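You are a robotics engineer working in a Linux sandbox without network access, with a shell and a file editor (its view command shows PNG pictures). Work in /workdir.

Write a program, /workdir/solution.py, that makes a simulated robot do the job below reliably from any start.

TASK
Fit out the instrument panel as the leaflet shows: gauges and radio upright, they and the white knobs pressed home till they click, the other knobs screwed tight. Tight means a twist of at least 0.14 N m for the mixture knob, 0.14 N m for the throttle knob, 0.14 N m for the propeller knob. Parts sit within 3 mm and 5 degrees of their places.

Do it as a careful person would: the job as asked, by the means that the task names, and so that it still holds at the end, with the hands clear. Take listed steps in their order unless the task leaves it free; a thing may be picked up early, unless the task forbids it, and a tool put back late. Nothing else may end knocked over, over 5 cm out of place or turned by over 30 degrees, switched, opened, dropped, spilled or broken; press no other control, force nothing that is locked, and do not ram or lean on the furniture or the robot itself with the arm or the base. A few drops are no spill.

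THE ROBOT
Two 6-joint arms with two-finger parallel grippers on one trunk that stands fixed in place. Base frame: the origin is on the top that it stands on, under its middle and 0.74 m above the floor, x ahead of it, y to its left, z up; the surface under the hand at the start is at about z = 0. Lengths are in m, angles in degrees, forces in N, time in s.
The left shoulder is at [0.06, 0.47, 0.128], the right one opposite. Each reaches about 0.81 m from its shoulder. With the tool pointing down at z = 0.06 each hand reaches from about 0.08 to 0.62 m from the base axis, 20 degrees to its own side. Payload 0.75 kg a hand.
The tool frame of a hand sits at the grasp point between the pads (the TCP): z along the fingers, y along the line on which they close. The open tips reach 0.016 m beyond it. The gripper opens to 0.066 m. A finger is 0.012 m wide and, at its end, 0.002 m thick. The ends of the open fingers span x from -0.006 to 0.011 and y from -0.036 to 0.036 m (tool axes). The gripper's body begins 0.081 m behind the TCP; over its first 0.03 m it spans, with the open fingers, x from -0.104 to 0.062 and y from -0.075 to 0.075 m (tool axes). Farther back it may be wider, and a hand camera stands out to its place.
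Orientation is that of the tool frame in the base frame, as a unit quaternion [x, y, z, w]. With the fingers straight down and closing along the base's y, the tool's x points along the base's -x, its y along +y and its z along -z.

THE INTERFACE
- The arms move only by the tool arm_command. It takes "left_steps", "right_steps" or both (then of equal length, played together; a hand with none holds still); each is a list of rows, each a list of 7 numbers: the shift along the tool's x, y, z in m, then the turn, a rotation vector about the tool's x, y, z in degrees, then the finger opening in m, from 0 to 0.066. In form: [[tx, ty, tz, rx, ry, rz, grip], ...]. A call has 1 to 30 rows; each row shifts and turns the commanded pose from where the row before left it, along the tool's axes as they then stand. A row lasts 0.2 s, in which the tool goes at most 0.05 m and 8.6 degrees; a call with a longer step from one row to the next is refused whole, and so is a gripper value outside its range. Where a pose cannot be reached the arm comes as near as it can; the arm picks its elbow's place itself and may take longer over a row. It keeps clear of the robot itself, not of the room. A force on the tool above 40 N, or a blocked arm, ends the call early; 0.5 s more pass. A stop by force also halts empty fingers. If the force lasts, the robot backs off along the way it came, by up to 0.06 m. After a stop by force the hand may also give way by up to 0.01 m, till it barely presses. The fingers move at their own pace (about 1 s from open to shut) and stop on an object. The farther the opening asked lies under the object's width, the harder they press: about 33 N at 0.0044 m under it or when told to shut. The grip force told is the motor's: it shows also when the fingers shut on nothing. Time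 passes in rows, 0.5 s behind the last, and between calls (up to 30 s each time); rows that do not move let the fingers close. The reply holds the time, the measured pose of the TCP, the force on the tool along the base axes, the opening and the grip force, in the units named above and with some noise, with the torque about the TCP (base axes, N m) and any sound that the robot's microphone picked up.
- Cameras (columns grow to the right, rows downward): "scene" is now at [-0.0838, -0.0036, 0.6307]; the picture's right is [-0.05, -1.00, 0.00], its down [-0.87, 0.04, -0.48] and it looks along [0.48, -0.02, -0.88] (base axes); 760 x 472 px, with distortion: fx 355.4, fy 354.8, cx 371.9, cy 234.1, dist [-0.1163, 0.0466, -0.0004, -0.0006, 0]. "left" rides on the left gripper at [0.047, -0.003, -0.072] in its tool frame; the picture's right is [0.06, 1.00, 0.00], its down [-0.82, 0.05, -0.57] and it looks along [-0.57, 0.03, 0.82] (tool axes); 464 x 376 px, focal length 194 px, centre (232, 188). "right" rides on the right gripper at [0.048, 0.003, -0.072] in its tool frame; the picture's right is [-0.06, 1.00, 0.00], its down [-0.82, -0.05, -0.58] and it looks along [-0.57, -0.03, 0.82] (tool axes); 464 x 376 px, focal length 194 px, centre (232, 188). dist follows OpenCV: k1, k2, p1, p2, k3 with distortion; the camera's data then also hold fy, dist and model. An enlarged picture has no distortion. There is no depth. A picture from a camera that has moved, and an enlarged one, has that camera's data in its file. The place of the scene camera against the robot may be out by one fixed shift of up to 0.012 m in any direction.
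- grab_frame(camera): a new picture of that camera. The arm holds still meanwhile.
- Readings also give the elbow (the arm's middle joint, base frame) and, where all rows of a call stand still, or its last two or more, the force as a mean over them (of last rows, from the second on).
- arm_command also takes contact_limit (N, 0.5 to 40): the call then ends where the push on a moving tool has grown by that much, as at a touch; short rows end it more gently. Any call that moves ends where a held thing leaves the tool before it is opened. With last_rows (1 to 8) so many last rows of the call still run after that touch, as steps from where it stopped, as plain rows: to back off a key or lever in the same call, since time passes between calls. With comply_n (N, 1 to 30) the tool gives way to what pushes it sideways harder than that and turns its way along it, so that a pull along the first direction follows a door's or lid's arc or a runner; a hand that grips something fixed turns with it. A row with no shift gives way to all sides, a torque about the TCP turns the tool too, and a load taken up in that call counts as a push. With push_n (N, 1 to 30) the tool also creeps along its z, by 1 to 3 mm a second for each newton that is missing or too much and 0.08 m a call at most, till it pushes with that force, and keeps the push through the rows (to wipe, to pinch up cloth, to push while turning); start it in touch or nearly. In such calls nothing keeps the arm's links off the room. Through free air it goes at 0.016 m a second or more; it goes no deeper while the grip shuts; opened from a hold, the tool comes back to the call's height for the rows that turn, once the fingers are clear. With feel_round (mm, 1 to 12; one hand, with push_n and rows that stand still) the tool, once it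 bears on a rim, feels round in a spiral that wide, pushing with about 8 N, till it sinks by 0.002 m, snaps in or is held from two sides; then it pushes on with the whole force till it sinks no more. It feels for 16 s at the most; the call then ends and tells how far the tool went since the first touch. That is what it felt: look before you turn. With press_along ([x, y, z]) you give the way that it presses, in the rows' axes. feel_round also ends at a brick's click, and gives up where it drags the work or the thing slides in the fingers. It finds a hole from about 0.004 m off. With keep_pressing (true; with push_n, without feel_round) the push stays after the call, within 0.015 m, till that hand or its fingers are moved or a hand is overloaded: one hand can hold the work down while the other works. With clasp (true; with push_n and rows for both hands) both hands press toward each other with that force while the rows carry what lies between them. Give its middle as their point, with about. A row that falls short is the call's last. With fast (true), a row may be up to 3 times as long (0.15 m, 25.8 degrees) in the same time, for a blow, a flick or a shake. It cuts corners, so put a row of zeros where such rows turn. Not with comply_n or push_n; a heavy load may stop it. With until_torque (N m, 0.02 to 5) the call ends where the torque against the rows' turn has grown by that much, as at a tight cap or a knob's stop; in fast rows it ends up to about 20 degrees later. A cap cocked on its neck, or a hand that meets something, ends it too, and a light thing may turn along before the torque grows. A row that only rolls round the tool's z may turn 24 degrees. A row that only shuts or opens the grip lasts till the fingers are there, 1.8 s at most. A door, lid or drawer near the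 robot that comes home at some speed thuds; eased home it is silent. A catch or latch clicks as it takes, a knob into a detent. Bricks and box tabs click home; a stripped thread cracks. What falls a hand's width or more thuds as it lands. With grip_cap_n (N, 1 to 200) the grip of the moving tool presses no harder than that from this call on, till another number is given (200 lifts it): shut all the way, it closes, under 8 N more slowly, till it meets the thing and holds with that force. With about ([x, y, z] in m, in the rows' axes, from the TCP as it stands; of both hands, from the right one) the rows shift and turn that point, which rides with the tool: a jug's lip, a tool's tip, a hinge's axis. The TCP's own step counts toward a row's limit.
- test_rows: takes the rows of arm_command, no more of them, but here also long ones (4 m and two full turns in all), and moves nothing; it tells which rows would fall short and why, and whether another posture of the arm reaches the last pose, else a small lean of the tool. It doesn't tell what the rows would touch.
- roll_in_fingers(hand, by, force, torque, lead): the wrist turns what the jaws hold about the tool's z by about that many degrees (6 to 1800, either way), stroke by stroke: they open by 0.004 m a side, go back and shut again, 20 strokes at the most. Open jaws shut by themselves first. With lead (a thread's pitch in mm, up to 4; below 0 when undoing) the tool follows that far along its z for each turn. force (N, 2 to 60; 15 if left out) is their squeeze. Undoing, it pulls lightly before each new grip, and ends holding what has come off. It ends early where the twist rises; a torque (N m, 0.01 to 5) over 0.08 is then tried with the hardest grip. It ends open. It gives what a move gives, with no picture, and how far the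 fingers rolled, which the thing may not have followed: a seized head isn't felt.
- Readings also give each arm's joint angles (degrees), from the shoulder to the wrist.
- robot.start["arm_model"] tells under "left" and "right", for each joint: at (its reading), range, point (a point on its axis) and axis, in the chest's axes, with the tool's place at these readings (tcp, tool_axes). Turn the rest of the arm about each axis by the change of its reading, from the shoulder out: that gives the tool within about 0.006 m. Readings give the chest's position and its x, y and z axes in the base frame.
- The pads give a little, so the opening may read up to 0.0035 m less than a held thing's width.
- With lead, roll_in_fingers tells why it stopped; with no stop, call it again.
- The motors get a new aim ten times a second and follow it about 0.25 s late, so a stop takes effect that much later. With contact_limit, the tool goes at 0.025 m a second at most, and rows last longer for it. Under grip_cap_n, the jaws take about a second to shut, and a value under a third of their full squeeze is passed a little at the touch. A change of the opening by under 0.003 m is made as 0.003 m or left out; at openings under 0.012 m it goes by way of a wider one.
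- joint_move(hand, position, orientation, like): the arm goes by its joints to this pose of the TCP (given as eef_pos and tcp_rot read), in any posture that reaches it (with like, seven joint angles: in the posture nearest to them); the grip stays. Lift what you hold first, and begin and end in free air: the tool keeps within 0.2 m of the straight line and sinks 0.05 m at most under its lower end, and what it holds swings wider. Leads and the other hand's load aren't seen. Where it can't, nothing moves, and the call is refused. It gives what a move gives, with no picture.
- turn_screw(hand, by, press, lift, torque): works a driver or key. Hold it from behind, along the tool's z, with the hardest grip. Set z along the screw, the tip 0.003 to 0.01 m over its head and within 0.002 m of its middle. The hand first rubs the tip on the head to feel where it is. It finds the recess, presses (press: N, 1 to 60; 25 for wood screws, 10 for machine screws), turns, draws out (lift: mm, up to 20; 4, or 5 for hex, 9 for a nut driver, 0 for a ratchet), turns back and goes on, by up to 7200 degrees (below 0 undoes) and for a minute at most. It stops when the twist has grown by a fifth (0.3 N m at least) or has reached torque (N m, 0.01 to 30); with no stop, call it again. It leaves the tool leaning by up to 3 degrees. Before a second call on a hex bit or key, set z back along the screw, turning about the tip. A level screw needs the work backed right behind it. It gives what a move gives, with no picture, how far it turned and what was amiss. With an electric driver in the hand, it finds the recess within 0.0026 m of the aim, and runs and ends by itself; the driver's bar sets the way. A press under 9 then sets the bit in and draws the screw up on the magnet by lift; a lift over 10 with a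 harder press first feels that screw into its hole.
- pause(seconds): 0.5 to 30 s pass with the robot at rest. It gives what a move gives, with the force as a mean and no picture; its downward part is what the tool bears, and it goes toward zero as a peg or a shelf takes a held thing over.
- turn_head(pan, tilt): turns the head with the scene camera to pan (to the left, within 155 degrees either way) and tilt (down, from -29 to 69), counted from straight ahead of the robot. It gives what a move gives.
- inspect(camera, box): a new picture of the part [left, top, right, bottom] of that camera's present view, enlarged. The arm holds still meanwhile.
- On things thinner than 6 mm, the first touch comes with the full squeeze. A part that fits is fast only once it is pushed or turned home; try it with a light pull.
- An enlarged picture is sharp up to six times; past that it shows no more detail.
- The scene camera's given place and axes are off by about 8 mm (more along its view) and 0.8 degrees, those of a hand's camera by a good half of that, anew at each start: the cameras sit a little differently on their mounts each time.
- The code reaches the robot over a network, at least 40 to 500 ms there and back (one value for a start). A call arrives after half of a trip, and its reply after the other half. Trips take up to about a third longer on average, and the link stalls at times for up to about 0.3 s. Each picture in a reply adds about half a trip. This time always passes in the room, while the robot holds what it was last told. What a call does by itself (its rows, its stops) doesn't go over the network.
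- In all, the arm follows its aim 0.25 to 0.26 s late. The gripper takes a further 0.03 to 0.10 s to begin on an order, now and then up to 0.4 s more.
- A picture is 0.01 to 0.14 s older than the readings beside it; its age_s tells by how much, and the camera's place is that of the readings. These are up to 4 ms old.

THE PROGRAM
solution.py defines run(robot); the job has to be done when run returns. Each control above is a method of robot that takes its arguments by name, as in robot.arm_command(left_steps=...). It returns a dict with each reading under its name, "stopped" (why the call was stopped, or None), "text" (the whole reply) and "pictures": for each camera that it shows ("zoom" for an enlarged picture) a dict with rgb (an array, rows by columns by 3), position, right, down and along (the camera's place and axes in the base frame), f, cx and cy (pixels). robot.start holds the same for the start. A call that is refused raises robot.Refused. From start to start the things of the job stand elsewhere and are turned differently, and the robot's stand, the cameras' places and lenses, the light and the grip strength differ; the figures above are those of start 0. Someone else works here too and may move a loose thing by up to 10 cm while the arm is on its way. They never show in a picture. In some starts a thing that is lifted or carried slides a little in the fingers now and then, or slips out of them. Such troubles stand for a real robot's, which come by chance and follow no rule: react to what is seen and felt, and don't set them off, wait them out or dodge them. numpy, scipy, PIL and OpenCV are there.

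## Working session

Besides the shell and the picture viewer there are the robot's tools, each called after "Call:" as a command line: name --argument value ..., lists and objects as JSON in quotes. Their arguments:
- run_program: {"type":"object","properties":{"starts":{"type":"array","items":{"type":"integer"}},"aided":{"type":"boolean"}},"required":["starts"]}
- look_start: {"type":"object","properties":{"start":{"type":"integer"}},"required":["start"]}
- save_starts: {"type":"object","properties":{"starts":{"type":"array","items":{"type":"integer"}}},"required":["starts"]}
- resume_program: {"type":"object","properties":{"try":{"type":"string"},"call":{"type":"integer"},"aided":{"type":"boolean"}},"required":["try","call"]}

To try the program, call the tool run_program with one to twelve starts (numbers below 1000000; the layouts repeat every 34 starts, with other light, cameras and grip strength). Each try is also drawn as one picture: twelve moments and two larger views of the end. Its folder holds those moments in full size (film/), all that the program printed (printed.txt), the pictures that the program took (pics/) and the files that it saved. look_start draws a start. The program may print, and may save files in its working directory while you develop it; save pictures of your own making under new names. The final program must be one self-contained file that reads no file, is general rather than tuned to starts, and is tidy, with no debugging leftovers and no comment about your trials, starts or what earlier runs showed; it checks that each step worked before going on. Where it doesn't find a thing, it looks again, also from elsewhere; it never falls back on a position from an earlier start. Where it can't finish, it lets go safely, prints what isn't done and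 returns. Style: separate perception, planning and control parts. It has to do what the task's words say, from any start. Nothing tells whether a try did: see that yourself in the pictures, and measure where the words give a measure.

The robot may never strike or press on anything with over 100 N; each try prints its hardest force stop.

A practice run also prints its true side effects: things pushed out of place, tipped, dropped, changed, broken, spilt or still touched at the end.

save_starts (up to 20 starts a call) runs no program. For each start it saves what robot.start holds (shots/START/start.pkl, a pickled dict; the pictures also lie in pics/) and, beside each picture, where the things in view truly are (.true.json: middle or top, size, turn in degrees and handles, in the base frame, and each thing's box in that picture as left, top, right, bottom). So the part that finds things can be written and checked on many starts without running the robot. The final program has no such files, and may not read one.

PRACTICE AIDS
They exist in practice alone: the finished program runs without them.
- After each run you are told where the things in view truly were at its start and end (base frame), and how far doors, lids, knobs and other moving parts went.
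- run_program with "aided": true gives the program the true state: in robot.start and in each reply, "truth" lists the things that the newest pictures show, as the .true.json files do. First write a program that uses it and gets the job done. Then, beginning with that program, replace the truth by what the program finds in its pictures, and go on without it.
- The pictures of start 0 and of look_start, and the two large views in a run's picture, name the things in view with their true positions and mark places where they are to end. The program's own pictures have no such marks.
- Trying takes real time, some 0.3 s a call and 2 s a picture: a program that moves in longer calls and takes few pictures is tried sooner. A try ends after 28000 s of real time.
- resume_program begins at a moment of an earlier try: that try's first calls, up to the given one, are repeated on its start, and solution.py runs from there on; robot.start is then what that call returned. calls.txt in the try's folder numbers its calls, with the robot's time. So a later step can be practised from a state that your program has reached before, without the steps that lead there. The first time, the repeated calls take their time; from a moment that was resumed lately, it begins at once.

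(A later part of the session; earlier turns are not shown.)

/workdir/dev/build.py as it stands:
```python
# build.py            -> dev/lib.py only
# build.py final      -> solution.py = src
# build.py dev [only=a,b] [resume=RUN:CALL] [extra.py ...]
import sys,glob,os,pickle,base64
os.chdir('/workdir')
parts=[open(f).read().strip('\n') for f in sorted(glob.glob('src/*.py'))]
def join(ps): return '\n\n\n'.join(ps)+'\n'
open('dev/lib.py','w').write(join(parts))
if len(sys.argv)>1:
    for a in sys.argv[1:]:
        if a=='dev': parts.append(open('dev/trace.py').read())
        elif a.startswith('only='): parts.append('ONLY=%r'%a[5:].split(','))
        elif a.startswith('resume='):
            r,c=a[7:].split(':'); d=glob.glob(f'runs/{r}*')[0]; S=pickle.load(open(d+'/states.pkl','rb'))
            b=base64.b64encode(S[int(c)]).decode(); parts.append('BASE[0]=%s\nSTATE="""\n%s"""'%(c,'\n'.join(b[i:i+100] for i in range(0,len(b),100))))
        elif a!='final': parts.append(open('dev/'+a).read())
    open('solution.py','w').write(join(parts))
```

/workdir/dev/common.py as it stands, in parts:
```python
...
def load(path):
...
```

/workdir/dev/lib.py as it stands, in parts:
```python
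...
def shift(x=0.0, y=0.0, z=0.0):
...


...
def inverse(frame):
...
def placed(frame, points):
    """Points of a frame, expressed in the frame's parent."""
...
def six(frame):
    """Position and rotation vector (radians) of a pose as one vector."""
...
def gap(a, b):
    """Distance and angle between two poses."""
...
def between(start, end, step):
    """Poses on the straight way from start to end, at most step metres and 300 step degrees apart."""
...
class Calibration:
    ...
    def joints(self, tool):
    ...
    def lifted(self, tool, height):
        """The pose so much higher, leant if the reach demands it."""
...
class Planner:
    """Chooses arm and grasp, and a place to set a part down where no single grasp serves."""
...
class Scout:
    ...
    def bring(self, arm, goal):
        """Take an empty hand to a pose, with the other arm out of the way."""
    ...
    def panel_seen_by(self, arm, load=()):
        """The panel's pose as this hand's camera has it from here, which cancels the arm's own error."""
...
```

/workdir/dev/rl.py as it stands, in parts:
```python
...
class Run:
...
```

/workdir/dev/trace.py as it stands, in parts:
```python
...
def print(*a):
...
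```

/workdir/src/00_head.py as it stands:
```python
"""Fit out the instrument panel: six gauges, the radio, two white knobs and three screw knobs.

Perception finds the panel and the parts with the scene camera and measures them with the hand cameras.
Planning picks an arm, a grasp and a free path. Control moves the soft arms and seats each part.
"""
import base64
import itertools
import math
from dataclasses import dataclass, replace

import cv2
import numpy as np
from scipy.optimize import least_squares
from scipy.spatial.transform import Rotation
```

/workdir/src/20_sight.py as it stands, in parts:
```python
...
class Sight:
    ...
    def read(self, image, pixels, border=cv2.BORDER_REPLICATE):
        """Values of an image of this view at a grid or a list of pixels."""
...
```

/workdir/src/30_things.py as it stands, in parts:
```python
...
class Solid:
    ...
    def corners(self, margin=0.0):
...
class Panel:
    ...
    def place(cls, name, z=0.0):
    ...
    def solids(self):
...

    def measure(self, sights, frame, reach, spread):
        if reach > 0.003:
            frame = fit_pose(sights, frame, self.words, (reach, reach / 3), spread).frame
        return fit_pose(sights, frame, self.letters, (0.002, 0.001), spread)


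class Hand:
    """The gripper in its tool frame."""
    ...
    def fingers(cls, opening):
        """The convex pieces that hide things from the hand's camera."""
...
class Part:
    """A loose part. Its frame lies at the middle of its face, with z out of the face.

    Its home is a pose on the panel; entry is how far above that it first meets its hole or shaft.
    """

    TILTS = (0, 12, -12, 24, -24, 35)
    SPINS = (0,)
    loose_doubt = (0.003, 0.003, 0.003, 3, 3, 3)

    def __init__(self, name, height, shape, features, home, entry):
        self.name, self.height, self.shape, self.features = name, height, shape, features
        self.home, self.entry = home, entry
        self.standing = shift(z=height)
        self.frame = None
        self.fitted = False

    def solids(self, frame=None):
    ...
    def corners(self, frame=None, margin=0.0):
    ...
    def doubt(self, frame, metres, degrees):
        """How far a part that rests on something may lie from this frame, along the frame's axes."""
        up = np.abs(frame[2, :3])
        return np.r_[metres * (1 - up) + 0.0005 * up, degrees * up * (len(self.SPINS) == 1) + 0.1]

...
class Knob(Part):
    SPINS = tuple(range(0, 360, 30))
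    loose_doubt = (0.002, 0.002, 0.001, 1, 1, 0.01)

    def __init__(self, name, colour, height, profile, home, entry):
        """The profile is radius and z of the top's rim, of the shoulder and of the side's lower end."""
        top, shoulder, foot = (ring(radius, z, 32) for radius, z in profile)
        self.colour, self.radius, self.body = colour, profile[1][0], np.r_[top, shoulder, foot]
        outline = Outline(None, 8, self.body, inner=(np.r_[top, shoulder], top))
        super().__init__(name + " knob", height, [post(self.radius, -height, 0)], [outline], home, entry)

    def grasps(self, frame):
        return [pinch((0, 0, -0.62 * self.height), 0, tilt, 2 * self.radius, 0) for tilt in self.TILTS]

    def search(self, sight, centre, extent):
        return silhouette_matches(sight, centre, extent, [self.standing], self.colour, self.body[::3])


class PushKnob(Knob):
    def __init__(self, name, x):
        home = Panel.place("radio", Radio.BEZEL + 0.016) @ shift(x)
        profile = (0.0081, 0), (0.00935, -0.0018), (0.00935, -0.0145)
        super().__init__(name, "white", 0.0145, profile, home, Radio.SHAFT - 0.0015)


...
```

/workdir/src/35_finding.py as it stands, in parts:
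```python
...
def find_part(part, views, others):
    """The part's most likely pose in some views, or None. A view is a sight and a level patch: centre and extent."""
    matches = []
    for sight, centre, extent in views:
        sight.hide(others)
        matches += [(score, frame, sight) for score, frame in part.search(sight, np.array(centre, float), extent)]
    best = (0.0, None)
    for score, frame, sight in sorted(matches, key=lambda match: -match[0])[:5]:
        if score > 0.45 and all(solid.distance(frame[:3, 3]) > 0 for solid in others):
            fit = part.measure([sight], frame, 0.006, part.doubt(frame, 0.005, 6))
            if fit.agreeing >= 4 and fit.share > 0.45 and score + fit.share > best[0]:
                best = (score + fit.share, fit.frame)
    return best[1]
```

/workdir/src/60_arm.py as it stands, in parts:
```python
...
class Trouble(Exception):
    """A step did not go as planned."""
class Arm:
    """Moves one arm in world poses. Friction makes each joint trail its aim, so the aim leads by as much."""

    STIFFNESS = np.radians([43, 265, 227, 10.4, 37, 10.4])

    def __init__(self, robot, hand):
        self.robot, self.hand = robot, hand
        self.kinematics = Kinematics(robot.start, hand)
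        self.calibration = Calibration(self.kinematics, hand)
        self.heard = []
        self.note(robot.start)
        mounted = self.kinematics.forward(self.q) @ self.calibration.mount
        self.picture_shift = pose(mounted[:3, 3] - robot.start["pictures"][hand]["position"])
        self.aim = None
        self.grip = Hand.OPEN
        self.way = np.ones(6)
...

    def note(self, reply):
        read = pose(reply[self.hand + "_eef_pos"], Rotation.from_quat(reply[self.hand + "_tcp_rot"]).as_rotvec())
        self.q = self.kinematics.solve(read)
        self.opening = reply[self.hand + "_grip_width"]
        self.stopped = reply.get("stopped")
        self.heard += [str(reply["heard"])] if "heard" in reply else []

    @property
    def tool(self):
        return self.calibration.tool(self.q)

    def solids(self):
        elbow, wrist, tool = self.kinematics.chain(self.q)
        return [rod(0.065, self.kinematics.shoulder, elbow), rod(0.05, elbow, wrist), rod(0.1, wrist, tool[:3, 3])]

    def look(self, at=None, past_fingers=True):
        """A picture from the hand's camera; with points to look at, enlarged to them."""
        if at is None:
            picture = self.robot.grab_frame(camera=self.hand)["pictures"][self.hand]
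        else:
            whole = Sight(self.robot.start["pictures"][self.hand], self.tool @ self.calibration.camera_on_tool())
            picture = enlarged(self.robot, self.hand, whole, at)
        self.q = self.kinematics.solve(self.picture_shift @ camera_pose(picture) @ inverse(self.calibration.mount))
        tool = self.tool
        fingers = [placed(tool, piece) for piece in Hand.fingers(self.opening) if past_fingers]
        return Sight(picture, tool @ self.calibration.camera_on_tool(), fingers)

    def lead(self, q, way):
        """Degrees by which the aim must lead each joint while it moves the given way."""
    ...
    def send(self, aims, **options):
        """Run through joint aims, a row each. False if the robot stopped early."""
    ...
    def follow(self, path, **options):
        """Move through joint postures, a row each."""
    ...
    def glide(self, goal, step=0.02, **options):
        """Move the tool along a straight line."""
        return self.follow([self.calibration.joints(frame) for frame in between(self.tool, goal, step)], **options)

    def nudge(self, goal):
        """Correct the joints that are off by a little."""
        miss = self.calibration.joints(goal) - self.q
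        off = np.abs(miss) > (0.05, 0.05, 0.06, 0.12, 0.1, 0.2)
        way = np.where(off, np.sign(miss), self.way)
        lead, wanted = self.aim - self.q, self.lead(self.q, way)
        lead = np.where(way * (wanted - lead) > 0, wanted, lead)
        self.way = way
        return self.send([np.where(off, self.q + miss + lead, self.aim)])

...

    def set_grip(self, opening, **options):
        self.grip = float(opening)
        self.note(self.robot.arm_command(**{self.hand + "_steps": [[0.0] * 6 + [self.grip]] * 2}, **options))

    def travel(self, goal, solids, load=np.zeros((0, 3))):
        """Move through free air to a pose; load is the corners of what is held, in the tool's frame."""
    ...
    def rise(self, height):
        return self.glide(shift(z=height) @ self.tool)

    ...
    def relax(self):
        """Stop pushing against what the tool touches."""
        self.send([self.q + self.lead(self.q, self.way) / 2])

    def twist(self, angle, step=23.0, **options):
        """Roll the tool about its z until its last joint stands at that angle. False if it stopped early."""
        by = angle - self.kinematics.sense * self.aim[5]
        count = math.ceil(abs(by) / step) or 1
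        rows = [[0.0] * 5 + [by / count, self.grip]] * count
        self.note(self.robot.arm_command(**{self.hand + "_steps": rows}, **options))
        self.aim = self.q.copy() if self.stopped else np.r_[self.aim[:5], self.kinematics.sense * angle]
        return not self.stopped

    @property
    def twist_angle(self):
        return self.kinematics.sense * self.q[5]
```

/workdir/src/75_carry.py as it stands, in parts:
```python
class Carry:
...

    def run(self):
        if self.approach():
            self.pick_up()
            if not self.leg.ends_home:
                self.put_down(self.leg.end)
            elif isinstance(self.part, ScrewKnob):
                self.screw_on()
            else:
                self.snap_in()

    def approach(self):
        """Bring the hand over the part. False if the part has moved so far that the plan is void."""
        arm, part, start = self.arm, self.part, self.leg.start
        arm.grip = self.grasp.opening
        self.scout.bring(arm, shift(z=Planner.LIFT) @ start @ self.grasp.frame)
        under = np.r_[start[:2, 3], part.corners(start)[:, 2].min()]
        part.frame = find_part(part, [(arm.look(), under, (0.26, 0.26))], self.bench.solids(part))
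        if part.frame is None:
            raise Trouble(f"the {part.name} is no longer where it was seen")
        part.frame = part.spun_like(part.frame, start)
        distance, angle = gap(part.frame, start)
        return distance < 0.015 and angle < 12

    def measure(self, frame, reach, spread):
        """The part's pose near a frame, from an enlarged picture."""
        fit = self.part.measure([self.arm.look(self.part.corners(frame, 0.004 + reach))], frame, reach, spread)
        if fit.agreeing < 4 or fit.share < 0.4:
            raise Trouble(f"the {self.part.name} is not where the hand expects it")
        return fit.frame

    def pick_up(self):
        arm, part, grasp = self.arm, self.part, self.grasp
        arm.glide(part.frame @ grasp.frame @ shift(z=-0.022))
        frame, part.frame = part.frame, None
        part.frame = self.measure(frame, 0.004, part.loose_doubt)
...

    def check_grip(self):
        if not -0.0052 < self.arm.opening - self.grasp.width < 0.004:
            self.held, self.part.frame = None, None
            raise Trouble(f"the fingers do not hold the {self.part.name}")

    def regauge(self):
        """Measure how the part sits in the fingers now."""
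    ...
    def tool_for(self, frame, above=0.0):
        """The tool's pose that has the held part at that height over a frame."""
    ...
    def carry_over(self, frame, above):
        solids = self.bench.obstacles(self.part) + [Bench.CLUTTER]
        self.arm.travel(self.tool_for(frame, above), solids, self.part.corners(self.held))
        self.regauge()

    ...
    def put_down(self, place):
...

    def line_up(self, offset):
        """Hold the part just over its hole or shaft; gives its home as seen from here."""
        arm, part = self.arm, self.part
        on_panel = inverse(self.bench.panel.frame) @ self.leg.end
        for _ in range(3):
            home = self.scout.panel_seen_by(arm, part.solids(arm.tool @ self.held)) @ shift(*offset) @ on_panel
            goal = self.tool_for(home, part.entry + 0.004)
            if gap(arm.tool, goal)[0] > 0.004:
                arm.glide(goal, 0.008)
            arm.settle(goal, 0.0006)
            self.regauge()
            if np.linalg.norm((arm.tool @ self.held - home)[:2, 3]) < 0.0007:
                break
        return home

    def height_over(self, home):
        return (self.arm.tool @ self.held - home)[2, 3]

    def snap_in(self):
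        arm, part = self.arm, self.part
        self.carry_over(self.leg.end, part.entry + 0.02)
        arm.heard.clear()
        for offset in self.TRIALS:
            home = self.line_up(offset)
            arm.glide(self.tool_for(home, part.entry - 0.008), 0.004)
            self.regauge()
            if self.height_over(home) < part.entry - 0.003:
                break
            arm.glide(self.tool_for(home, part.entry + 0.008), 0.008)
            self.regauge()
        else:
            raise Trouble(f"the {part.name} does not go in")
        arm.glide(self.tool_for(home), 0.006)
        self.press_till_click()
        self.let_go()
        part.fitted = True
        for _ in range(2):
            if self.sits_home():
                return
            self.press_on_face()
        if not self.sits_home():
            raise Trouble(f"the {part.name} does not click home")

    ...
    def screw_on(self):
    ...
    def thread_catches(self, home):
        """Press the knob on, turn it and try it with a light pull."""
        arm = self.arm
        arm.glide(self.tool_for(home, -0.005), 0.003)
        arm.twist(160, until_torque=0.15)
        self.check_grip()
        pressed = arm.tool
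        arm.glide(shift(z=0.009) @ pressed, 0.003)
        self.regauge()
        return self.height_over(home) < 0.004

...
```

View /workdir/tmp/m.png

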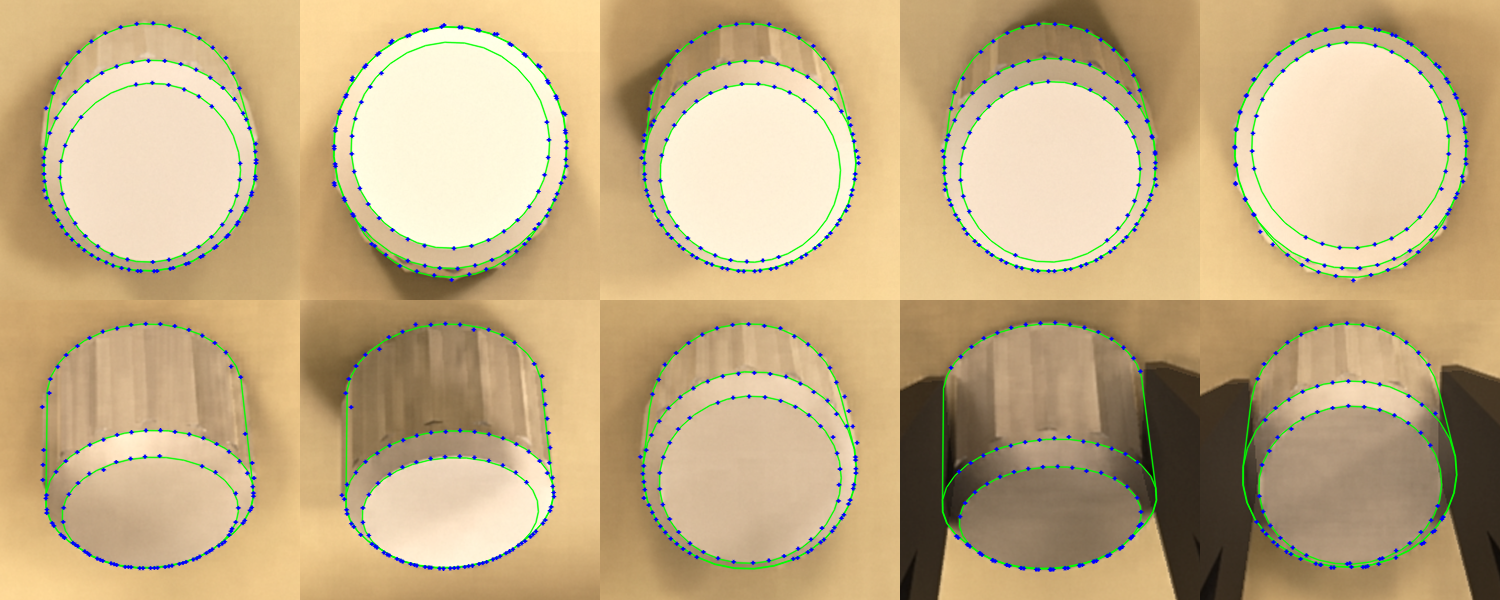

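```bash
cd /workdir/dev; sed -i 's/profile = (0.0081, 0), (0.00935, -0.0018), (0.00935, -0.0145)/profile = (0.00805, 0), (0.00955, -0.0016), (0.0095, -0.0144)/; s/"white", 0.0145,/"white", 0.0144,/' ../src/30_things.py; python3 build.py; cat > t_mv.py <<'E'
from rl import *
R=Run(sys.argv[1]); M=pickle.load(open(R.dir+'/moves.pkl','rb')); lo,hi=map(int,sys.argv[2].split('-')); last={}
np.set_printoptions(precision=2,linewidth=200,floatmode='fixed',sign=' ')
for m in M:
    p=last.get(m['hand']); last[m['hand']]=m
    if lo<=m['call']<=hi and p: print(m['call'],'n%2d'%m['n'],'daim',m['aim']-p['aim'],'dq',m['q']-p['q'],'lag',m['aim']-m['q'],'t',R.L[m['call']][2]['time'])
E
python3 t_mv.py 015 112-164; python3 t_mv.py 015 46-61
```

```text
112 n16 daim [ 54.91  38.42 -63.41   0.10  23.98  -5.41] dq [ 54.69  38.56 -65.25   0.08  25.37  -5.02] lag [ 0.19 -2.07  0.89 -0.12 -0.98 -0.12] t 165.1
115 n 4 daim [-0.01  2.39  3.17 -0.04 -3.13  0.07] dq [ 0.14  0.81  3.91 -0.29 -3.84 -0.04] lag [ 0.04 -0.50  0.15  0.14 -0.27 -0.01] t 167.0
116 n 1 daim [-0.51  0.00  0.00  0.63  0.82  0.65] dq [-0.21 -0.02  0.58  0.54 -0.20  0.41] lag [-0.26 -0.47 -0.44  0.24  0.76  0.23] t 167.8
117 n 1 daim [ 0.51  0.00 -1.13 -0.63  0.34  0.00] dq [ 0.16 -0.00 -0.44 -0.41  0.76  0.18] lag [ 0.09 -0.47 -1.13  0.02  0.34  0.05] t 168.6
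118 n 1 daim [-0.51  0.00 -0.19  0.63 -1.12 -0.65] dq [-0.12  0.16 -0.65  0.36 -0.64 -0.14] lag [-0.29 -0.63 -0.67  0.29 -0.15 -0.46] t 169.5
119 n 1 daim [ 0.00 -2.44  1.31 -0.63  0.78  0.00] dq [-0.16 -0.00  0.18 -0.33  1.05 -0.15] lag [-0.13 -3.07  0.45 -0.02 -0.42 -0.31] t 170.4
120 n 1 daim [ 0.51 -0.14  0.28  0.63 -0.83  0.00] dq [ 0.23 -0.09  0.35  0.49 -0.72 -0.27] lag [ 0.15 -3.12  0.37  0.12 -0.53 -0.03] t 171.2
123 n 1 daim [-0.52  0.00 -1.49 -0.61  0.00  0.00] dq [-0.09 -0.20 -0.27 -0.49 -0.24  0.01] lag [-0.28 -2.92 -0.84 -0.00 -0.29 -0.04] t 172.5
124 n 1 daim [ 0.00  2.63  1.12  0.63  0.89  0.68] dq [-0.17  0.05  0.28  0.60  0.36  0.45] lag [-0.11 -0.34 -0.00  0.03  0.24  0.18] t 173.3
125 n 1 daim [ 0.51  0.15 -1.12 -0.63 -0.78 -0.65] dq [ 0.30  0.39 -0.55 -0.52 -0.08 -0.24] lag [ 0.09 -0.58 -0.57 -0.08 -0.46 -0.23] t 174.1
126 n 1 daim [-0.51 -2.59  1.12  0.00  0.00  0.00] dq [-0.36 -0.34  0.78 -0.12 -0.53 -0.35] lag [-0.06 -2.83 -0.23  0.04  0.08  0.12] t 175.0
127 n 1 daim [ 0.51  2.44 -1.12  0.63  0.78  0.65] dq [ 0.37 -0.04 -0.17  0.38  0.48  0.67] lag [ 0.08 -0.35 -1.18  0.28  0.38  0.10] t 175.8
130 n 1 daim [-0.52  0.00  1.18 -0.63 -0.84 -0.67] dq [-0.26  0.17  0.17 -0.35 -0.39 -0.08] lag [-0.18 -0.52 -0.18  0.01 -0.07 -0.49] t 177.1
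131 n 1 daim [ 0.51  0.00 -1.12  0.63  0.78 -0.23] dq [ 0.16  0.18 -0.73  0.41  0.82 -0.59] lag [ 0.16 -0.69 -0.57  0.23 -0.11 -0.13] t 177.9
132 n 1 daim [ 0.00 -2.44  1.12 -0.63 -0.78  0.88] dq [ 0.07 -0.11  0.53 -0.28 -0.60  0.49] lag [ 0.10 -3.02  0.02 -0.12 -0.30  0.26] t 178.8
133 n 1 daim [-0.51 -0.09 -1.12  0.00  0.00  0.00] dq [-0.21 -0.11 -0.45 -0.11 -0.00  0.12] lag [-0.20 -3.01 -0.64 -0.01 -0.30  0.14] t 179.6
134 n 1 daim [ 0.51  0.00  1.12  0.63  0.00 -0.65] dq [ 0.15 -0.32  0.92  0.60 -0.49 -0.03] lag [ 0.15 -2.69 -0.45  0.02  0.19 -0.47] t 180.5
136 n 3 daim [ 0.00  2.70  1.99 -0.64 -2.16  0.01] dq [ 0.09 -0.19  1.03 -0.04 -1.06 -0.39] lag [ 0.07  0.21  0.51 -0.58 -0.91 -0.08] t 182.0
138 n 2 daim [-0.58 -3.18 -2.81  0.19  2.74 -0.12] dq [-0.35 -0.20 -1.08 -0.32  1.34 -0.18] lag [-0.17 -2.77 -1.22 -0.06  0.49 -0.02] t 183.3
141 n 1 daim [ 0.52 -0.04  2.02  0.64 -1.70  0.65] dq [ 0.27 -0.35  1.01  0.20 -1.29  0.67] lag [ 0.08 -2.46 -0.22  0.38  0.08 -0.03] t 184.6
142 n 1 daim [-0.51  2.43 -1.30  0.00  0.95 -0.65] dq [-0.30  0.04  0.01  0.34  0.36 -0.72] lag [-0.12 -0.07 -1.53  0.03  0.68  0.04] t 185.4
143 n 1 daim [ 0.51  0.42 -0.50 -0.63  0.24  0.65] dq [ 0.22  0.31 -0.42 -0.45  0.31  0.65] lag [ 0.16  0.04 -1.61 -0.15  0.61  0.04] t 186.2
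144 n 1 daim [ 0.00  0.10 -0.08  0.00  0.00 -0.65] dq [-0.01  0.90 -1.36 -0.04  0.82 -0.25] lag [ 0.17 -0.76 -0.33 -0.11 -0.21 -0.36] t 187.1
145 n 1 daim [ 0.00 -2.97  1.89  0.00 -1.19  0.00] dq [ 0.08 -0.85  1.63 -0.22 -1.33 -0.22] lag [ 0.09 -2.88 -0.08  0.11 -0.08 -0.13] t 187.9
146 n 1 daim [-0.51  0.00 -1.30  0.63  0.95  0.00] dq [-0.14 -0.33 -0.02  0.23  0.30 -0.16] lag [-0.28 -2.56 -1.36  0.51  0.57  0.02] t 188.9
149 n 1 daim [ 0.51  2.45  1.31 -0.62 -0.97  0.66] dq [ 0.00  0.17  0.04  0.10 -0.23  0.57] lag [ 0.23 -0.28 -0.09 -0.21 -0.17  0.11] t 190.1
150 n 1 daim [ 0.00  0.20 -1.30  0.00  0.95 -0.65] dq [ 0.04  0.37 -0.50 -0.04  0.49 -0.20] lag [ 0.19 -0.45 -0.89 -0.17  0.30 -0.33] t 190.9
151 n 1 daim [ 0.00 -2.64  1.30  0.00 -0.95  0.00] dq [ 0.15 -0.09  0.32 -0.25 -0.30 -0.00] lag [ 0.05 -3.00  0.09  0.08 -0.36 -0.33] t 191.9
152 n 1 daim [-0.51 -0.08 -1.30  0.63  0.95  0.00] dq [-0.23 -0.32 -0.02  0.41  0.02 -0.17] lag [-0.23 -2.75 -1.19  0.30  0.57 -0.16] t 192.7
153 n 1 daim [ 0.51  2.51 -0.16 -0.63  0.13  0.00] dq [ 0.23  0.08 -0.75 -0.37  0.63 -0.00] lag [ 0.05 -0.32 -0.61  0.03  0.07 -0.16] t 193.5
156 n 1 daim [-0.50  0.04  1.40  0.63 -1.04  0.66] dq [-0.18  0.21  1.13  0.37 -1.18  0.46] lag [-0.27 -0.48 -0.34  0.28  0.21  0.04] t 194.8
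157 n 1 daim [ 0.00  0.00 -1.30 -0.63  0.95 -0.65] dq [-0.07  0.09 -0.74 -0.42  0.85 -0.37] lag [-0.20 -0.57 -0.90  0.07  0.31 -0.24] t 195.6
158 n 1 daim [ 0.51 -2.43  1.30  0.63 -0.95  0.00] dq [ 0.13  0.02  0.13  0.70 -0.17 -0.07] lag [ 0.18 -3.03  0.27  0.00 -0.47 -0.16] t 196.4
159 n 1 daim [ 0.00 -0.11  0.00 -0.63  0.00  0.00] dq [ 0.03 -0.12  0.04 -0.35  0.03 -0.28] lag [ 0.15 -3.02  0.23 -0.27 -0.49  0.11] t 197.3
160 n 1 daim [ 0.00  0.00  0.00  0.00  0.00  0.65] dq [ 0.06 -0.09  0.12 -0.40 -0.20  0.49] lag [ 0.09 -2.93  0.10  0.12 -0.30  0.27] t 198.2
161 n 1 daim [-0.51  2.54 -1.30  0.63  0.95  0.00] dq [-0.12  0.01 -0.35  0.27  0.52  0.10] lag [-0.30 -0.40 -0.85  0.48  0.14  0.17] t 199.0
163 n 4 daim [-0.00  0.19  3.25  0.00 -3.10 -0.65] dq [-0.24  0.28  2.27  0.57 -2.66 -0.19] lag [-0.06 -0.49  0.13 -0.09 -0.30 -0.29] t 200.7
46 n21 daim [ 14.47  12.27 -16.54   0.33   6.28 150.49] dq [ 14.51  10.39 -17.60   0.43   7.19 149.96] lag [ 0.20 -0.25  0.38 -0.03 -0.66  0.45] t 101.7
49 n 2 daim [-0.02  0.97  1.89  0.70 -2.78  0.06] dq [ 0.14  1.10  1.82  0.15 -2.59  0.57] lag [ 0.04 -0.38  0.45  0.53 -0.85 -0.06] t 103.2
50 n 1 daim [-0.54 -2.13  0.24  0.00 -0.56 -0.62] dq [-0.36 -0.23  0.50  0.28 -1.01 -0.34] lag [-0.14 -2.28  0.19  0.25 -0.40 -0.34] t 104.1
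51 n 1 daim [ 0.54  2.13 -1.07 -0.63  0.98  0.00] dq [ 0.20  0.19 -0.28 -0.26  0.66 -0.28] lag [ 0.21 -0.34 -0.60 -0.12 -0.07 -0.06] t 104.9
52 n 1 daim [ 0.00 -2.13  0.00  0.00 -0.58  0.62] dq [ 0.03 -0.05 -0.20 -0.09  0.01  0.40] lag [ 0.18 -2.41 -0.40 -0.03 -0.66  0.16] t 105.7
53 n 1 daim [ 0.00 -0.06  0.90  0.63 -0.22  0.00] dq [ 0.04 -0.16  0.28  0.52 -0.60 -0.03] lag [ 0.14 -2.31  0.23  0.08 -0.27  0.19] t 106.5
54 n 1 daim [-0.54  2.19  0.00 -0.63  0.79  0.00] dq [-0.34 -0.06  0.31 -0.34  0.07  0.01] lag [-0.06 -0.06 -0.09 -0.21  0.44  0.18] t 107.3
57 n 1 daim [ 0.54 -2.17 -0.88  0.63  0.00 -0.64] dq [ 0.25  0.13 -0.20  0.08  0.31 -0.01] lag [ 0.23 -2.36 -0.77  0.34  0.13 -0.45] t 108.7
58 n 1 daim [ 0.00  0.00 -0.15  0.00  0.00  0.00] dq [ 0.04 -0.03 -0.50  0.09  0.28 -0.10] lag [ 0.19 -2.33 -0.42  0.25 -0.16 -0.34] t 109.5
59 n 1 daim [ 0.00  0.00  1.05 -0.63 -0.55  0.00] dq [-0.03 -0.05  0.45 -0.17 -0.39 -0.20] lag [ 0.22 -2.27  0.18 -0.21 -0.31 -0.14] t 110.4
61 n 3 daim [ 0.01  2.92  1.23 -0.01 -2.05  0.00] dq [ 0.17  0.88  1.14 -0.36 -2.01 -0.03] lag [ 0.05 -0.23  0.28  0.14 -0.35 -0.12] t 111.9
```

```bash
cd /workdir/runs/015_start4; grep -E "press [0-9]|! " trace.txt | awk '$1<280' | cut -c1-75 | tr '\n' ';' | sed 's/  */ /g'; echo; awk '$1>=729 && $1<=742 || $1>=770 && $1<=785 || $1>=920' trace.txt | cut -c1-190; python3 - <<'E'
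import pickle
L=pickle.load(open('log.pkl','rb'))
for c in (774,778,779,780,781,782,855,856,857,858,859,860,930,931,932,933,934,935,936): d=L[c][2]; print(c,d.get('right_wrist_torque'),d.get('right_wrist_force'),d.get('right_grip_width'),d.get('right_grasp_force'),str(d.get('stopped'))[:130])
E
```

```text
 64 press 8 [ 9. -7. 19.] (370 162 69.9 y1 l0.1); 65 press 15 [ 7. -5. 21.] (370 162 69.8 y0 l0.2); 66 press 22 [ 8. -7. 28.] (369 162 69.6 y0 l0.2); 67 ! snap stopped in row 1 (left hand): the force on the tool passe; 67 press 29 [ 2. -2. 3.] (370 163 69.0 y1 l0.4); 95 press 8 [ 8. -10. 18.] (368 84 71.2 y-90 l0.6); 96 ! snap None; 96 press 15 [ 11. -10. 20.] (368 84 70.0 y-90 l0.6); 166 press 8 [ 4. -6. 15.] (369 8 70.4 y-90 l0.6); 167 ! snap None; 167 press 15 [ 14. -22. 24.] (369 9 69.0 y-90 l0.8); 209 ! snap None; 209 press 8 [ 7. -10. 18.] (290 162 72.4 y1 l1.0); 234 press 8 [ 9. -12. 18.] (292 86 69.9 y0 l0.3); 235 press 15 [ 6. -6. 21.] (292 86 69.7 y0 l0.5); 236 ! snap None; 236 press 22 [ 11. -18. 27.] (293 86 68.7 y0 l0.5); 264 press 8 [ 7. -17. 20.] (291 8 70.9 y-89 l0.1); 265 press 15 [ 7. -15. 25.] (291 8 70.7 y-90 l0.2); 266 ! snap None; 266 press 22 [ 7. -17. 31.] (291 8 69.7 y-90 l0.5);
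 729       measure mixture knob 112/139 (227 -78 106.4 y60 l0.2) moved [0.1 -0.3 0.1 0.2 -0.1 -0.0]
 729     thread_catches
 731       twist 160 -> 159.2 {'until_torque': 0.15} (228 -76 101.8 y-94 l0.2)
 733       measure mixture knob 117/139 (227 -77 98.8 y-95 l1.5) moved [-0.3 0.5 -3.3 -0.1 0.1 -0.0]
 733       over home [-0.0 0.4 -1.6 -1.2 -1.7 -155.0]
 733     run_down
 735       grip 0.0386 -> 0.0384
 736       twist -160 -> -159.4 {} (226 -77 105.2 y-136 l0.8)
 738       settle [-0.8 -1.5 0.5 -0.1 0.1 -0.5]
 739       grip 0 -> 0.0269
 740       twist 160 -> 159.5 {'until_torque': 0.12} (227 -77 105.0 y-95 l0.6)
 741       grip 0.0386 -> 0.0389
 742       twist -160 -> -159.5 {} (226 -81 105.4 y-136 l0.7)
 770       twist 160 -> 158.9 {'until_torque': 0.12} (227 -77 102.4 y-93 l0.5)
 771       grip 0.0386 -> 0.0391
 772       twist -160 -> -159.2 {} (227 -76 104.8 y-135 l0.7)
 773       settle [0.5 0.0 -0.6 0.1 -0.0 0.5]
 774       grip 0 -> 0.0269
 775       ! None stopped in row 5 (right hand): the torque grew by the amount asked; the commanded pose is now the measured one
 775       twist 160 -> -81.8 {'until_torque': 0.12} (227 -77 95.4 y147 l0.4)
 776       grip 0.0386 -> 0.0384
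 777       twist -82 -> -82.5 {} (227 -77 95.5 y147 l0.4)
 779       settle [-0.0 -1.9 6.0 0.4 -0.3 -0.3]
 780       grip 0 -> 0.0254
 781       ! None stopped in row 10 (right hand): the torque grew by the amount asked; the commanded pose is now the measured one
 781       twist -68 -> -79.8 {'until_torque': 0.3} (229 -79 104.1 y145 l0.8)
 781     let_go
 783       grip 0.0416 -> 0.0416
 785 PRINT Fitted the mixture knob
 785 PART propeller knob call 785 t=967 real 1017
 785   LEG propeller knob right tilt 0 w 0.0276 merit 31 (181 -194 20.3 y120 l0.0) -> (297 -78 100.0 y60 l0.0) home
 785     approach
 920       grip 0.0386 -> 0.0384
 921       twist -86 -> -87.6 {} (370 -78 97.2 y138 l0.7)
 923       settle [-0.2 0.6 8.3 1.1 -0.7 0.3]
 924       grip 0 -> 0.0252
 925       ! None stopped in row 5 (right hand): the held thing left the tool; the commanded pose is now the measured one
 925       twist -74 -> -85.7 {'until_torque': 0.3} (367 -78 109.0 y136 l1.1)
 926       grip 0.0386 -> 0.0391
 927       twist -160 -> -159.3 {} (367 -78 109.2 y-150 l1.1)
 929       settle [1.3 1.1 0.5 0.4 -0.2 -0.1]
 930       grip 0 -> 0.0262
 931       ! None stopped in row 2 (right hand): the torque grew by the amount asked; the commanded pose is now the measured one
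 931       twist 160 -> -152.0 {'until_torque': 0.12} (370 -76 97.0 y-158 l0.7)
 932       grip 0.0386 -> 0.0382
 933       twist -152 -> -153.0 {} (370 -76 97.2 y-157 l0.4)
 935       settle [-0.4 0.3 8.8 0.8 -0.3 0.1]
 936       grip 0 -> 0.0
 936 PRINT Trouble: the fingers do not hold the throttle knob
 936     give_up
 938       grip 0.0416 -> 0.0412
 940 PRINT Not done: the throttle knob: the fingers do not hold the throttle knob
 941       travel right (270 -500 300.0 y0 l0.0) [0.5 -0.5 -2.0 -0.0 0.8 0.1]
 941 END t=1215 real 1248
774 [0.37, -0.24, 0.01] [-4.3, -7.2, -0.2] 0.0269 12.2 None
778 [0.35, -0.03, 0.01] [1.9, -0.2, -9.2] 0.0384 0.0 None
779 [0.04, 0.01, -0.03] [-0.2, -0.2, 4.6] 0.0384 0.0 None
780 [0.4, -0.26, 0.0] [-2.5, -3.6, 0.4] 0.0254 33.5 None
781 [0.25, -0.03, -0.05] [-1.5, -3.1, -1.3] 0.0254 32.5 stopped in row 10 (right hand): the torque grew by the amount asked; the commanded pose is now the measured one
782 [-0.23, 0.06, 0.0] [1.3, 8.5, 2.7] 0.0254 33.3 None
855 [0.25, -0.19, -0.01] [-4.2, -5.4, -2.2] 0.0382 0.1 None
856 [0.31, -0.08, -0.01] [5.8, 12.2, -4.3] 0.0382 0.1 None
857 [-0.21, 0.21, 0.03] [-0.7, -0.5, 4.5] 0.0382 0.0 None
858 [-0.32, 0.19, -0.03] [1.3, 1.2, 8.4] 0.0254 32.6 None
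859 [0.3, -0.24, 0.03] [-3.7, -6.6, -5.0] 0.0254 32.8 stopped in row 8 (right hand): the torque grew by the amount asked; the commanded pose is now the measured one
860 [0.29, -0.32, -0.03] [-4.3, -3.9, -4.4] 0.0254 32.8 None
930 [-0.18, -0.1, 0.05] [2.0, 0.6, 6.1] 0.0262 15.8 None
931 [0.12, -0.17, -0.22] [-0.8, -0.2, -0.2] 0.0265 13.8 stopped in row 2 (right hand): the torque grew by the amount asked; the commanded pose is now the measured one
932 [0.18, -0.27, -0.01] [-5.9, -7.1, -2.5] 0.0382 0.1 None
933 [0.21, -0.28, -0.02] [-5.6, -5.2, -2.3] 0.0382 0.1 None
934 [0.18, -0.28, -0.03] [8.4, 11.0, -3.6] 0.0382 0.0 None
935 [-0.1, 0.2, 0.01] [-2.8, -3.8, 3.2] 0.0382 0.1 None
936 [-0.2, 0.01, 0.06] [-0.8, -5.5, 8.3] 0.0 24.7 None
```

```bash
cd /workdir; cat > dev/ed.py <<'E'
import os
os.chdir('/workdir')
def sub(f,a,b):
    f='src/'+f if not '/' in f else f
    s=open(f).read(); assert a in s,(f,a); open(f,'w').write(s.replace(a,b,1))
def cut(f,a,b,new):
    f='src/'+f if not '/' in f else f
    s=open(f).read(); i=s.index(a); j=s.index(b,i) if b else len(s); open(f,'w').write(s[:i]+new+s[j:])
E
cd dev; python3 - <<'E'
from ed import *
f='60_arm.py'
sub(f,'''    STIFFNESS = np.radians([43, 265, 227, 10.4, 37, 10.4])
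''','''    STIFFNESS = np.radians([43, 265, 227, 10.4, 37, 10.4])
    # For fine moves: how far an aim must turn back before its joint does, and the least turn worth making.
    SLACK = np.array([0.25, 0, 0.6, 0, 0.35, 0.28])
    LEAST_TURN = np.array([0.025, np.inf, 0.12, np.inf, 0.07, 0.35])
''')
sub(f,'def look(self, at=None, past_fingers=True):','def look(self, at=None):')
sub(f,' for piece in Hand.fingers(self.opening) if past_fingers]',' for piece in Hand.fingers(self.opening)]')
cut(f,'    def nudge(self, goal):','    def set_grip','''    def nudge(self, goal, point=(0, 0, 0)):
        """Make a short move with the joints that stick least, so that a point of the tool gets to its place."""
        def miss(q):
            tool = self.calibration.tool(q)
            return np.r_[(placed(goal, point) - placed(tool, point)) / (0.0003, 0.0003, 0.001),
                         np.degrees(six(goal @ inverse(tool))[3:]) / (2, 2, 0.3)]

        slopes = np.array([miss(self.q) - miss(self.q + 0.01 * axis) for axis in np.eye(6)]).T / 0.01
        change = np.full(6, 1e3)
        for _ in range(2):
            change = np.linalg.lstsq(slopes * (np.abs(change) > self.LEAST_TURN), miss(self.q), rcond=1e-9)[0]
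        way = np.where(np.abs(change) > 1e-6, np.sign(change), self.way)
        start, self.way = self.aim + self.SLACK * (way - self.way) / 2, way
        aims = np.linspace(start, start + change, 2 + int(gap(self.tool, goal)[0] / 0.004))[1:]
        return self.send([*aims, aims[-1]])

    def settle(self, goal, tolerance=0.001, tries=4, point=(0, 0, 0)):
        """Nudge till the point is that near its place, or three times that in height; gives the distance left."""
        for count in range(tries + 1):
            miss = placed(goal, point) - placed(self.tool, point)
            spin = math.degrees(six(goal @ inverse(self.tool))[5])
            if count == tries or np.linalg.norm(miss * (1, 1, 0.35)) < tolerance and abs(spin) < 0.7:
                return np.linalg.norm(miss)
            self.nudge(goal, point)

''')
cut(f,'    def twist(self, angle','    @property\n    def twist_angle','''    def twist(self, angle, step=23.0, **options):
        """Roll the tool about its z until its last joint stands at that angle. False if it stopped early."""
        before, by = self.q, angle - self.kinematics.sense * self.aim[5]
        count = math.ceil(abs(by) / step) or 1
        rows = [[0.0] * 5 + [by / count, self.grip]] * count
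        self.note(self.robot.arm_command(**{self.hand + "_steps": rows}, **options))
        self.way[5] = math.copysign(1, self.kinematics.sense * by)
        if self.stopped:
            self.aim = np.r_[before[:5], self.q[5]]
            self.way[1:3] = 1
        else:
            self.aim = np.r_[self.aim[:5], self.kinematics.sense * angle]
        return not self.stopped

''')
sub(f,'''        """Stop pushing against what the tool touches."""
        self.send([self.q + self.lead(self.q, self.way) / 2])''','''        """Stop pushing against what the tool touches; a stop has done that already."""
        if not self.stopped:
            self.send([self.q + self.lead(self.q, self.way) / 2])''')
sub(f,'''        return self.glide(shift(z=height) @ self.tool)''','''        return self.glide(self.calibration.lifted(self.tool, height))''')
sub(f,'''        return self.follow([self.calibration.joints(frame) for frame in between(self.tool, goal, step)], **options)''',
'''        frames = [self.calibration.lifted(frame, 0) for frame in between(self.tool, goal, step)[:-1]] + [goal]
        return self.follow([self.calibration.joints(frame) for frame in frames], **options)''')
sub('30_things.py','''        return np.r_[metres * (1 - up) + 0.0005 * up, degrees * up * (len(self.SPINS) == 1) + 0.1]''','''        return np.r_[metres * (1 - up) + 0.001 * up, degrees * up ** 4 * (len(self.SPINS) == 1) + 0.2]''')
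f='75_carry.py'
cut(f,'    def run(self):','    def check_grip','''    def run(self):
        self.pick_up()
        if not self.leg.ends_home:
            self.put_down(self.leg.end)
        elif isinstance(self.part, ScrewKnob):
            self.screw_on()
        else:
            self.snap_in()

    def measure(self, frame, reach, spread):
        """The part's pose near a frame, from an enlarged picture."""
        fit = self.part.measure([self.arm.look(self.part.corners(frame, 0.004 + reach))], frame, reach, spread)
        if not self.part.is_shown_by(fit):
            raise Trouble(f"the {self.part.name} is not where the hand expects it")
        return fit.frame

    def pick_up(self):
        arm, part, grasp, frame = self.arm, self.part, self.grasp, self.leg.start
        arm.grip = grasp.opening
        self.scout.bring(arm, arm.calibration.lifted(frame @ grasp.frame, Planner.LIFT))
        part.frame = None
        frame = self.measure(frame, 0.006, part.doubt(frame, 0.004, 3))
        arm.glide(arm.calibration.lifted(frame @ grasp.frame, 0.022))
        frame = self.measure(frame, 0.003, part.doubt(frame, 0.0015, 1))
        arm.glide(frame @ grasp.frame, 0.01)
        if arm.settle(frame @ grasp.frame, 0.0008, 3, (0, 0, Hand.TIP)) > 0.004:
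            raise Trouble(f"the fingers do not get round the {part.name}")
        self.held = inverse(arm.tool) @ frame
        arm.set_grip(0)
        self.regauge()
        arm.rise(Planner.LIFT)
        self.regauge()

''')
cut(f,'    def line_up(self, offset):','    def height_over','''    def line_up(self, offset):
        """Hold the part just over its hole or shaft; gives its home as seen from here."""
        arm, part = self.arm, self.part
        on_panel = inverse(self.bench.panel.frame) @ self.leg.end
        arm.glide(self.tool_for(self.leg.end, part.entry + 0.005), 0.008)
        for _ in range(3):
            home = self.scout.panel_seen_by(arm, part.solids(arm.tool @ self.held)) @ shift(*offset) @ on_panel
            arm.settle(self.tool_for(home, part.entry + 0.004), 0.0005, point=self.foot)
            self.regauge()
            if np.linalg.norm((placed(arm.tool, self.foot) - home[:3, 3])[:2]) < 0.0007:
                break
        return home

    @property
    def foot(self):
        """The middle of the held part's underside, in the tool's frame."""
        return placed(self.held, -self.part.height * Z)

''')
sub(f,'''            arm.glide(self.tool_for(home, part.entry - 0.008), 0.004)
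''','''            arm.nudge(self.tool_for(home, part.entry - 0.008), self.foot)
''')
sub(f,'''        arm.glide(self.tool_for(home, -0.005), 0.003)
''','''        arm.nudge(self.tool_for(home, -0.005), self.foot)
''')
sub(f,'''        self.carry_over(self.leg.end, part.entry + 0.02)
        arm.heard''','''        self.carry_over(self.leg.end, part.entry + 0.02)
        arm.heard''')
sub(f,'''        self.arm.travel(self.tool_for(frame, above), solids,''','''        self.arm.travel(self.arm.calibration.lifted(self.tool_for(frame), above), solids,''')
sub('30_things.py','''    def measure(self, sights, frame, reach, spread):
        """The best''','''    def is_shown_by(self, fit):
        return fit.agreeing >= 3 and fit.share >= self.LEAST_SHARE

    def measure(self, sights, frame, reach, spread):
        """The best''')
sub('30_things.py','''    SPINS = (0,)
''','''    SPINS = (0,)
    LEAST_SHARE = 0.4
''')
sub('30_things.py','''    SPINS = tuple(range(0, 360, 30))
''','''    SPINS = tuple(range(0, 360, 30))
    LEAST_SHARE = 0.62
''')
sub('35_finding.py','if fit.agreeing >= 4 and fit.share > 0.45 and score','if part.is_shown_by(fit) and score')
E
python3 build.py; cat t_find.py | head -40
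```

```text
from rl import *
import time
PATCHES=[((x,y,0),(0.36,0.5)) for x in (0.12,0.47) for y in (-0.44,0,0.44)]
for s in range(6):
    d=f'/workdir/runs/007_start{s}'; L=pickle.load(open(d+'/log.pkl','rb')); T=L[0][2]['truth']+[t for x in L[1:] for t in x[2].get('truth',[])]
    h=Head(None); h.whole=h.sight(load(d+'/pics/012_scene')); B=Bench([(0.06,.47,.128),(0.06,-.47,.128)]); P=B.panel; P.frame=find_panel(h.whole); z=h.sight(load(d+'/pics/015_zoom'))
    f=P.measure([z],P.frame,0.015,[.01,.01,.015,1,1,3]); P.frame=h.level_by(f.frame); sc,F=find_leaflet(h.whole); B.set_leaflet(F)
    t=[t for t in T if t['name']=='leaflet'][0]; print(s,'leaflet',round(sc,2),mm(F),t['centre'],t['yaw']+90)
    views=[(h.sight(load(d+'/pics/%s_zoom'%n)),(x,y,0),(0.36,0.5)) for n,x,y in (('005',.12,.44),('006',.47,.44),('009',.12,-.44),('010',.47,-.44),('013',.12,0),('014',.47,0))]
    for p in B.parts:
        t0=time.time(); p.frame=find_part(p,views,B.solids(p))
        if p.frame is None: print('  ',p.name,'NOT FOUND'); continue
        c=p.corners(); c=(c.min(0)+c.max(0))/2; t=min(T,key=lambda t:np.linalg.norm(np.array(t['centre'])[:2]-c[:2]))
        print('  ',p.name,t['name'],((c-t['centre'])*1000).round(),round(wrapped(yaw_of(p.frame)-t['yaw'])),round(lean_of(p.frame)),round(time.time()-t0,1))
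```

```bash
cd /workdir/dev; ls; wc -l src/*; ls /workdir /workdir/runs
```

```text
atlas.py
build.py
calscene.py
camerr.py
camerr_005_start0.pkl
camerr_006_start1.pkl
common.py
dialposes.pkl
dials.py
ed.py
exp2.py
exp3.py
exp4.py
exp5.py
exp6.py
exp7.py
exp8.py
exp9.py
expbase.py
explib.py
fing.py
fit1.py
fit2.py
fit3.py
kin0.py
lib.py
log.py
mkface.py
mkworld.py
mont.py
ov.py
pan1.py
pan2.py
panel_ortho.png
panels.pkl
radio_face.png
radio_fit.pkl
radio_fit2.pkl
rl.py
scene_005_start0.pkl
scene_006_start1.pkl
t_dims.py
t_find.py
t_find2.py
t_kn2.py
t_kn3.py
t_knob.py
t_leaf.py
t_list.py
t_mv.py
t_none.py
t_panel.py
t_plan.py
t_radio.py
t_radio2.py
t_radio3.py
t_radio4.py
t_rep.py
trace.py
trk.py
worlds.pkl
/workdir:
__pycache__
dev
pics
runs
shots
solution.py
src
start0
tmp

/workdir/runs:
002_start1
004_start0
005_start0
006_start1
007_start0
007_start1
007_start2
007_start3
007_start4
007_start5
008_start1
009_start0
010_start0
011_start0
012_start0
013_start0
014_start0
015_start4
016_start4wc: 'src/*': No such file or directory
```

```bash
cd /workdir/dev; cat src/00_head.py src/10_geometry.py src/20_sight.py
```

```text
cat: src/00_head.py: No such file or directory
cat: src/10_geometry.py: No such file or directory
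cat: src/20_sight.py: No such file or directory
```

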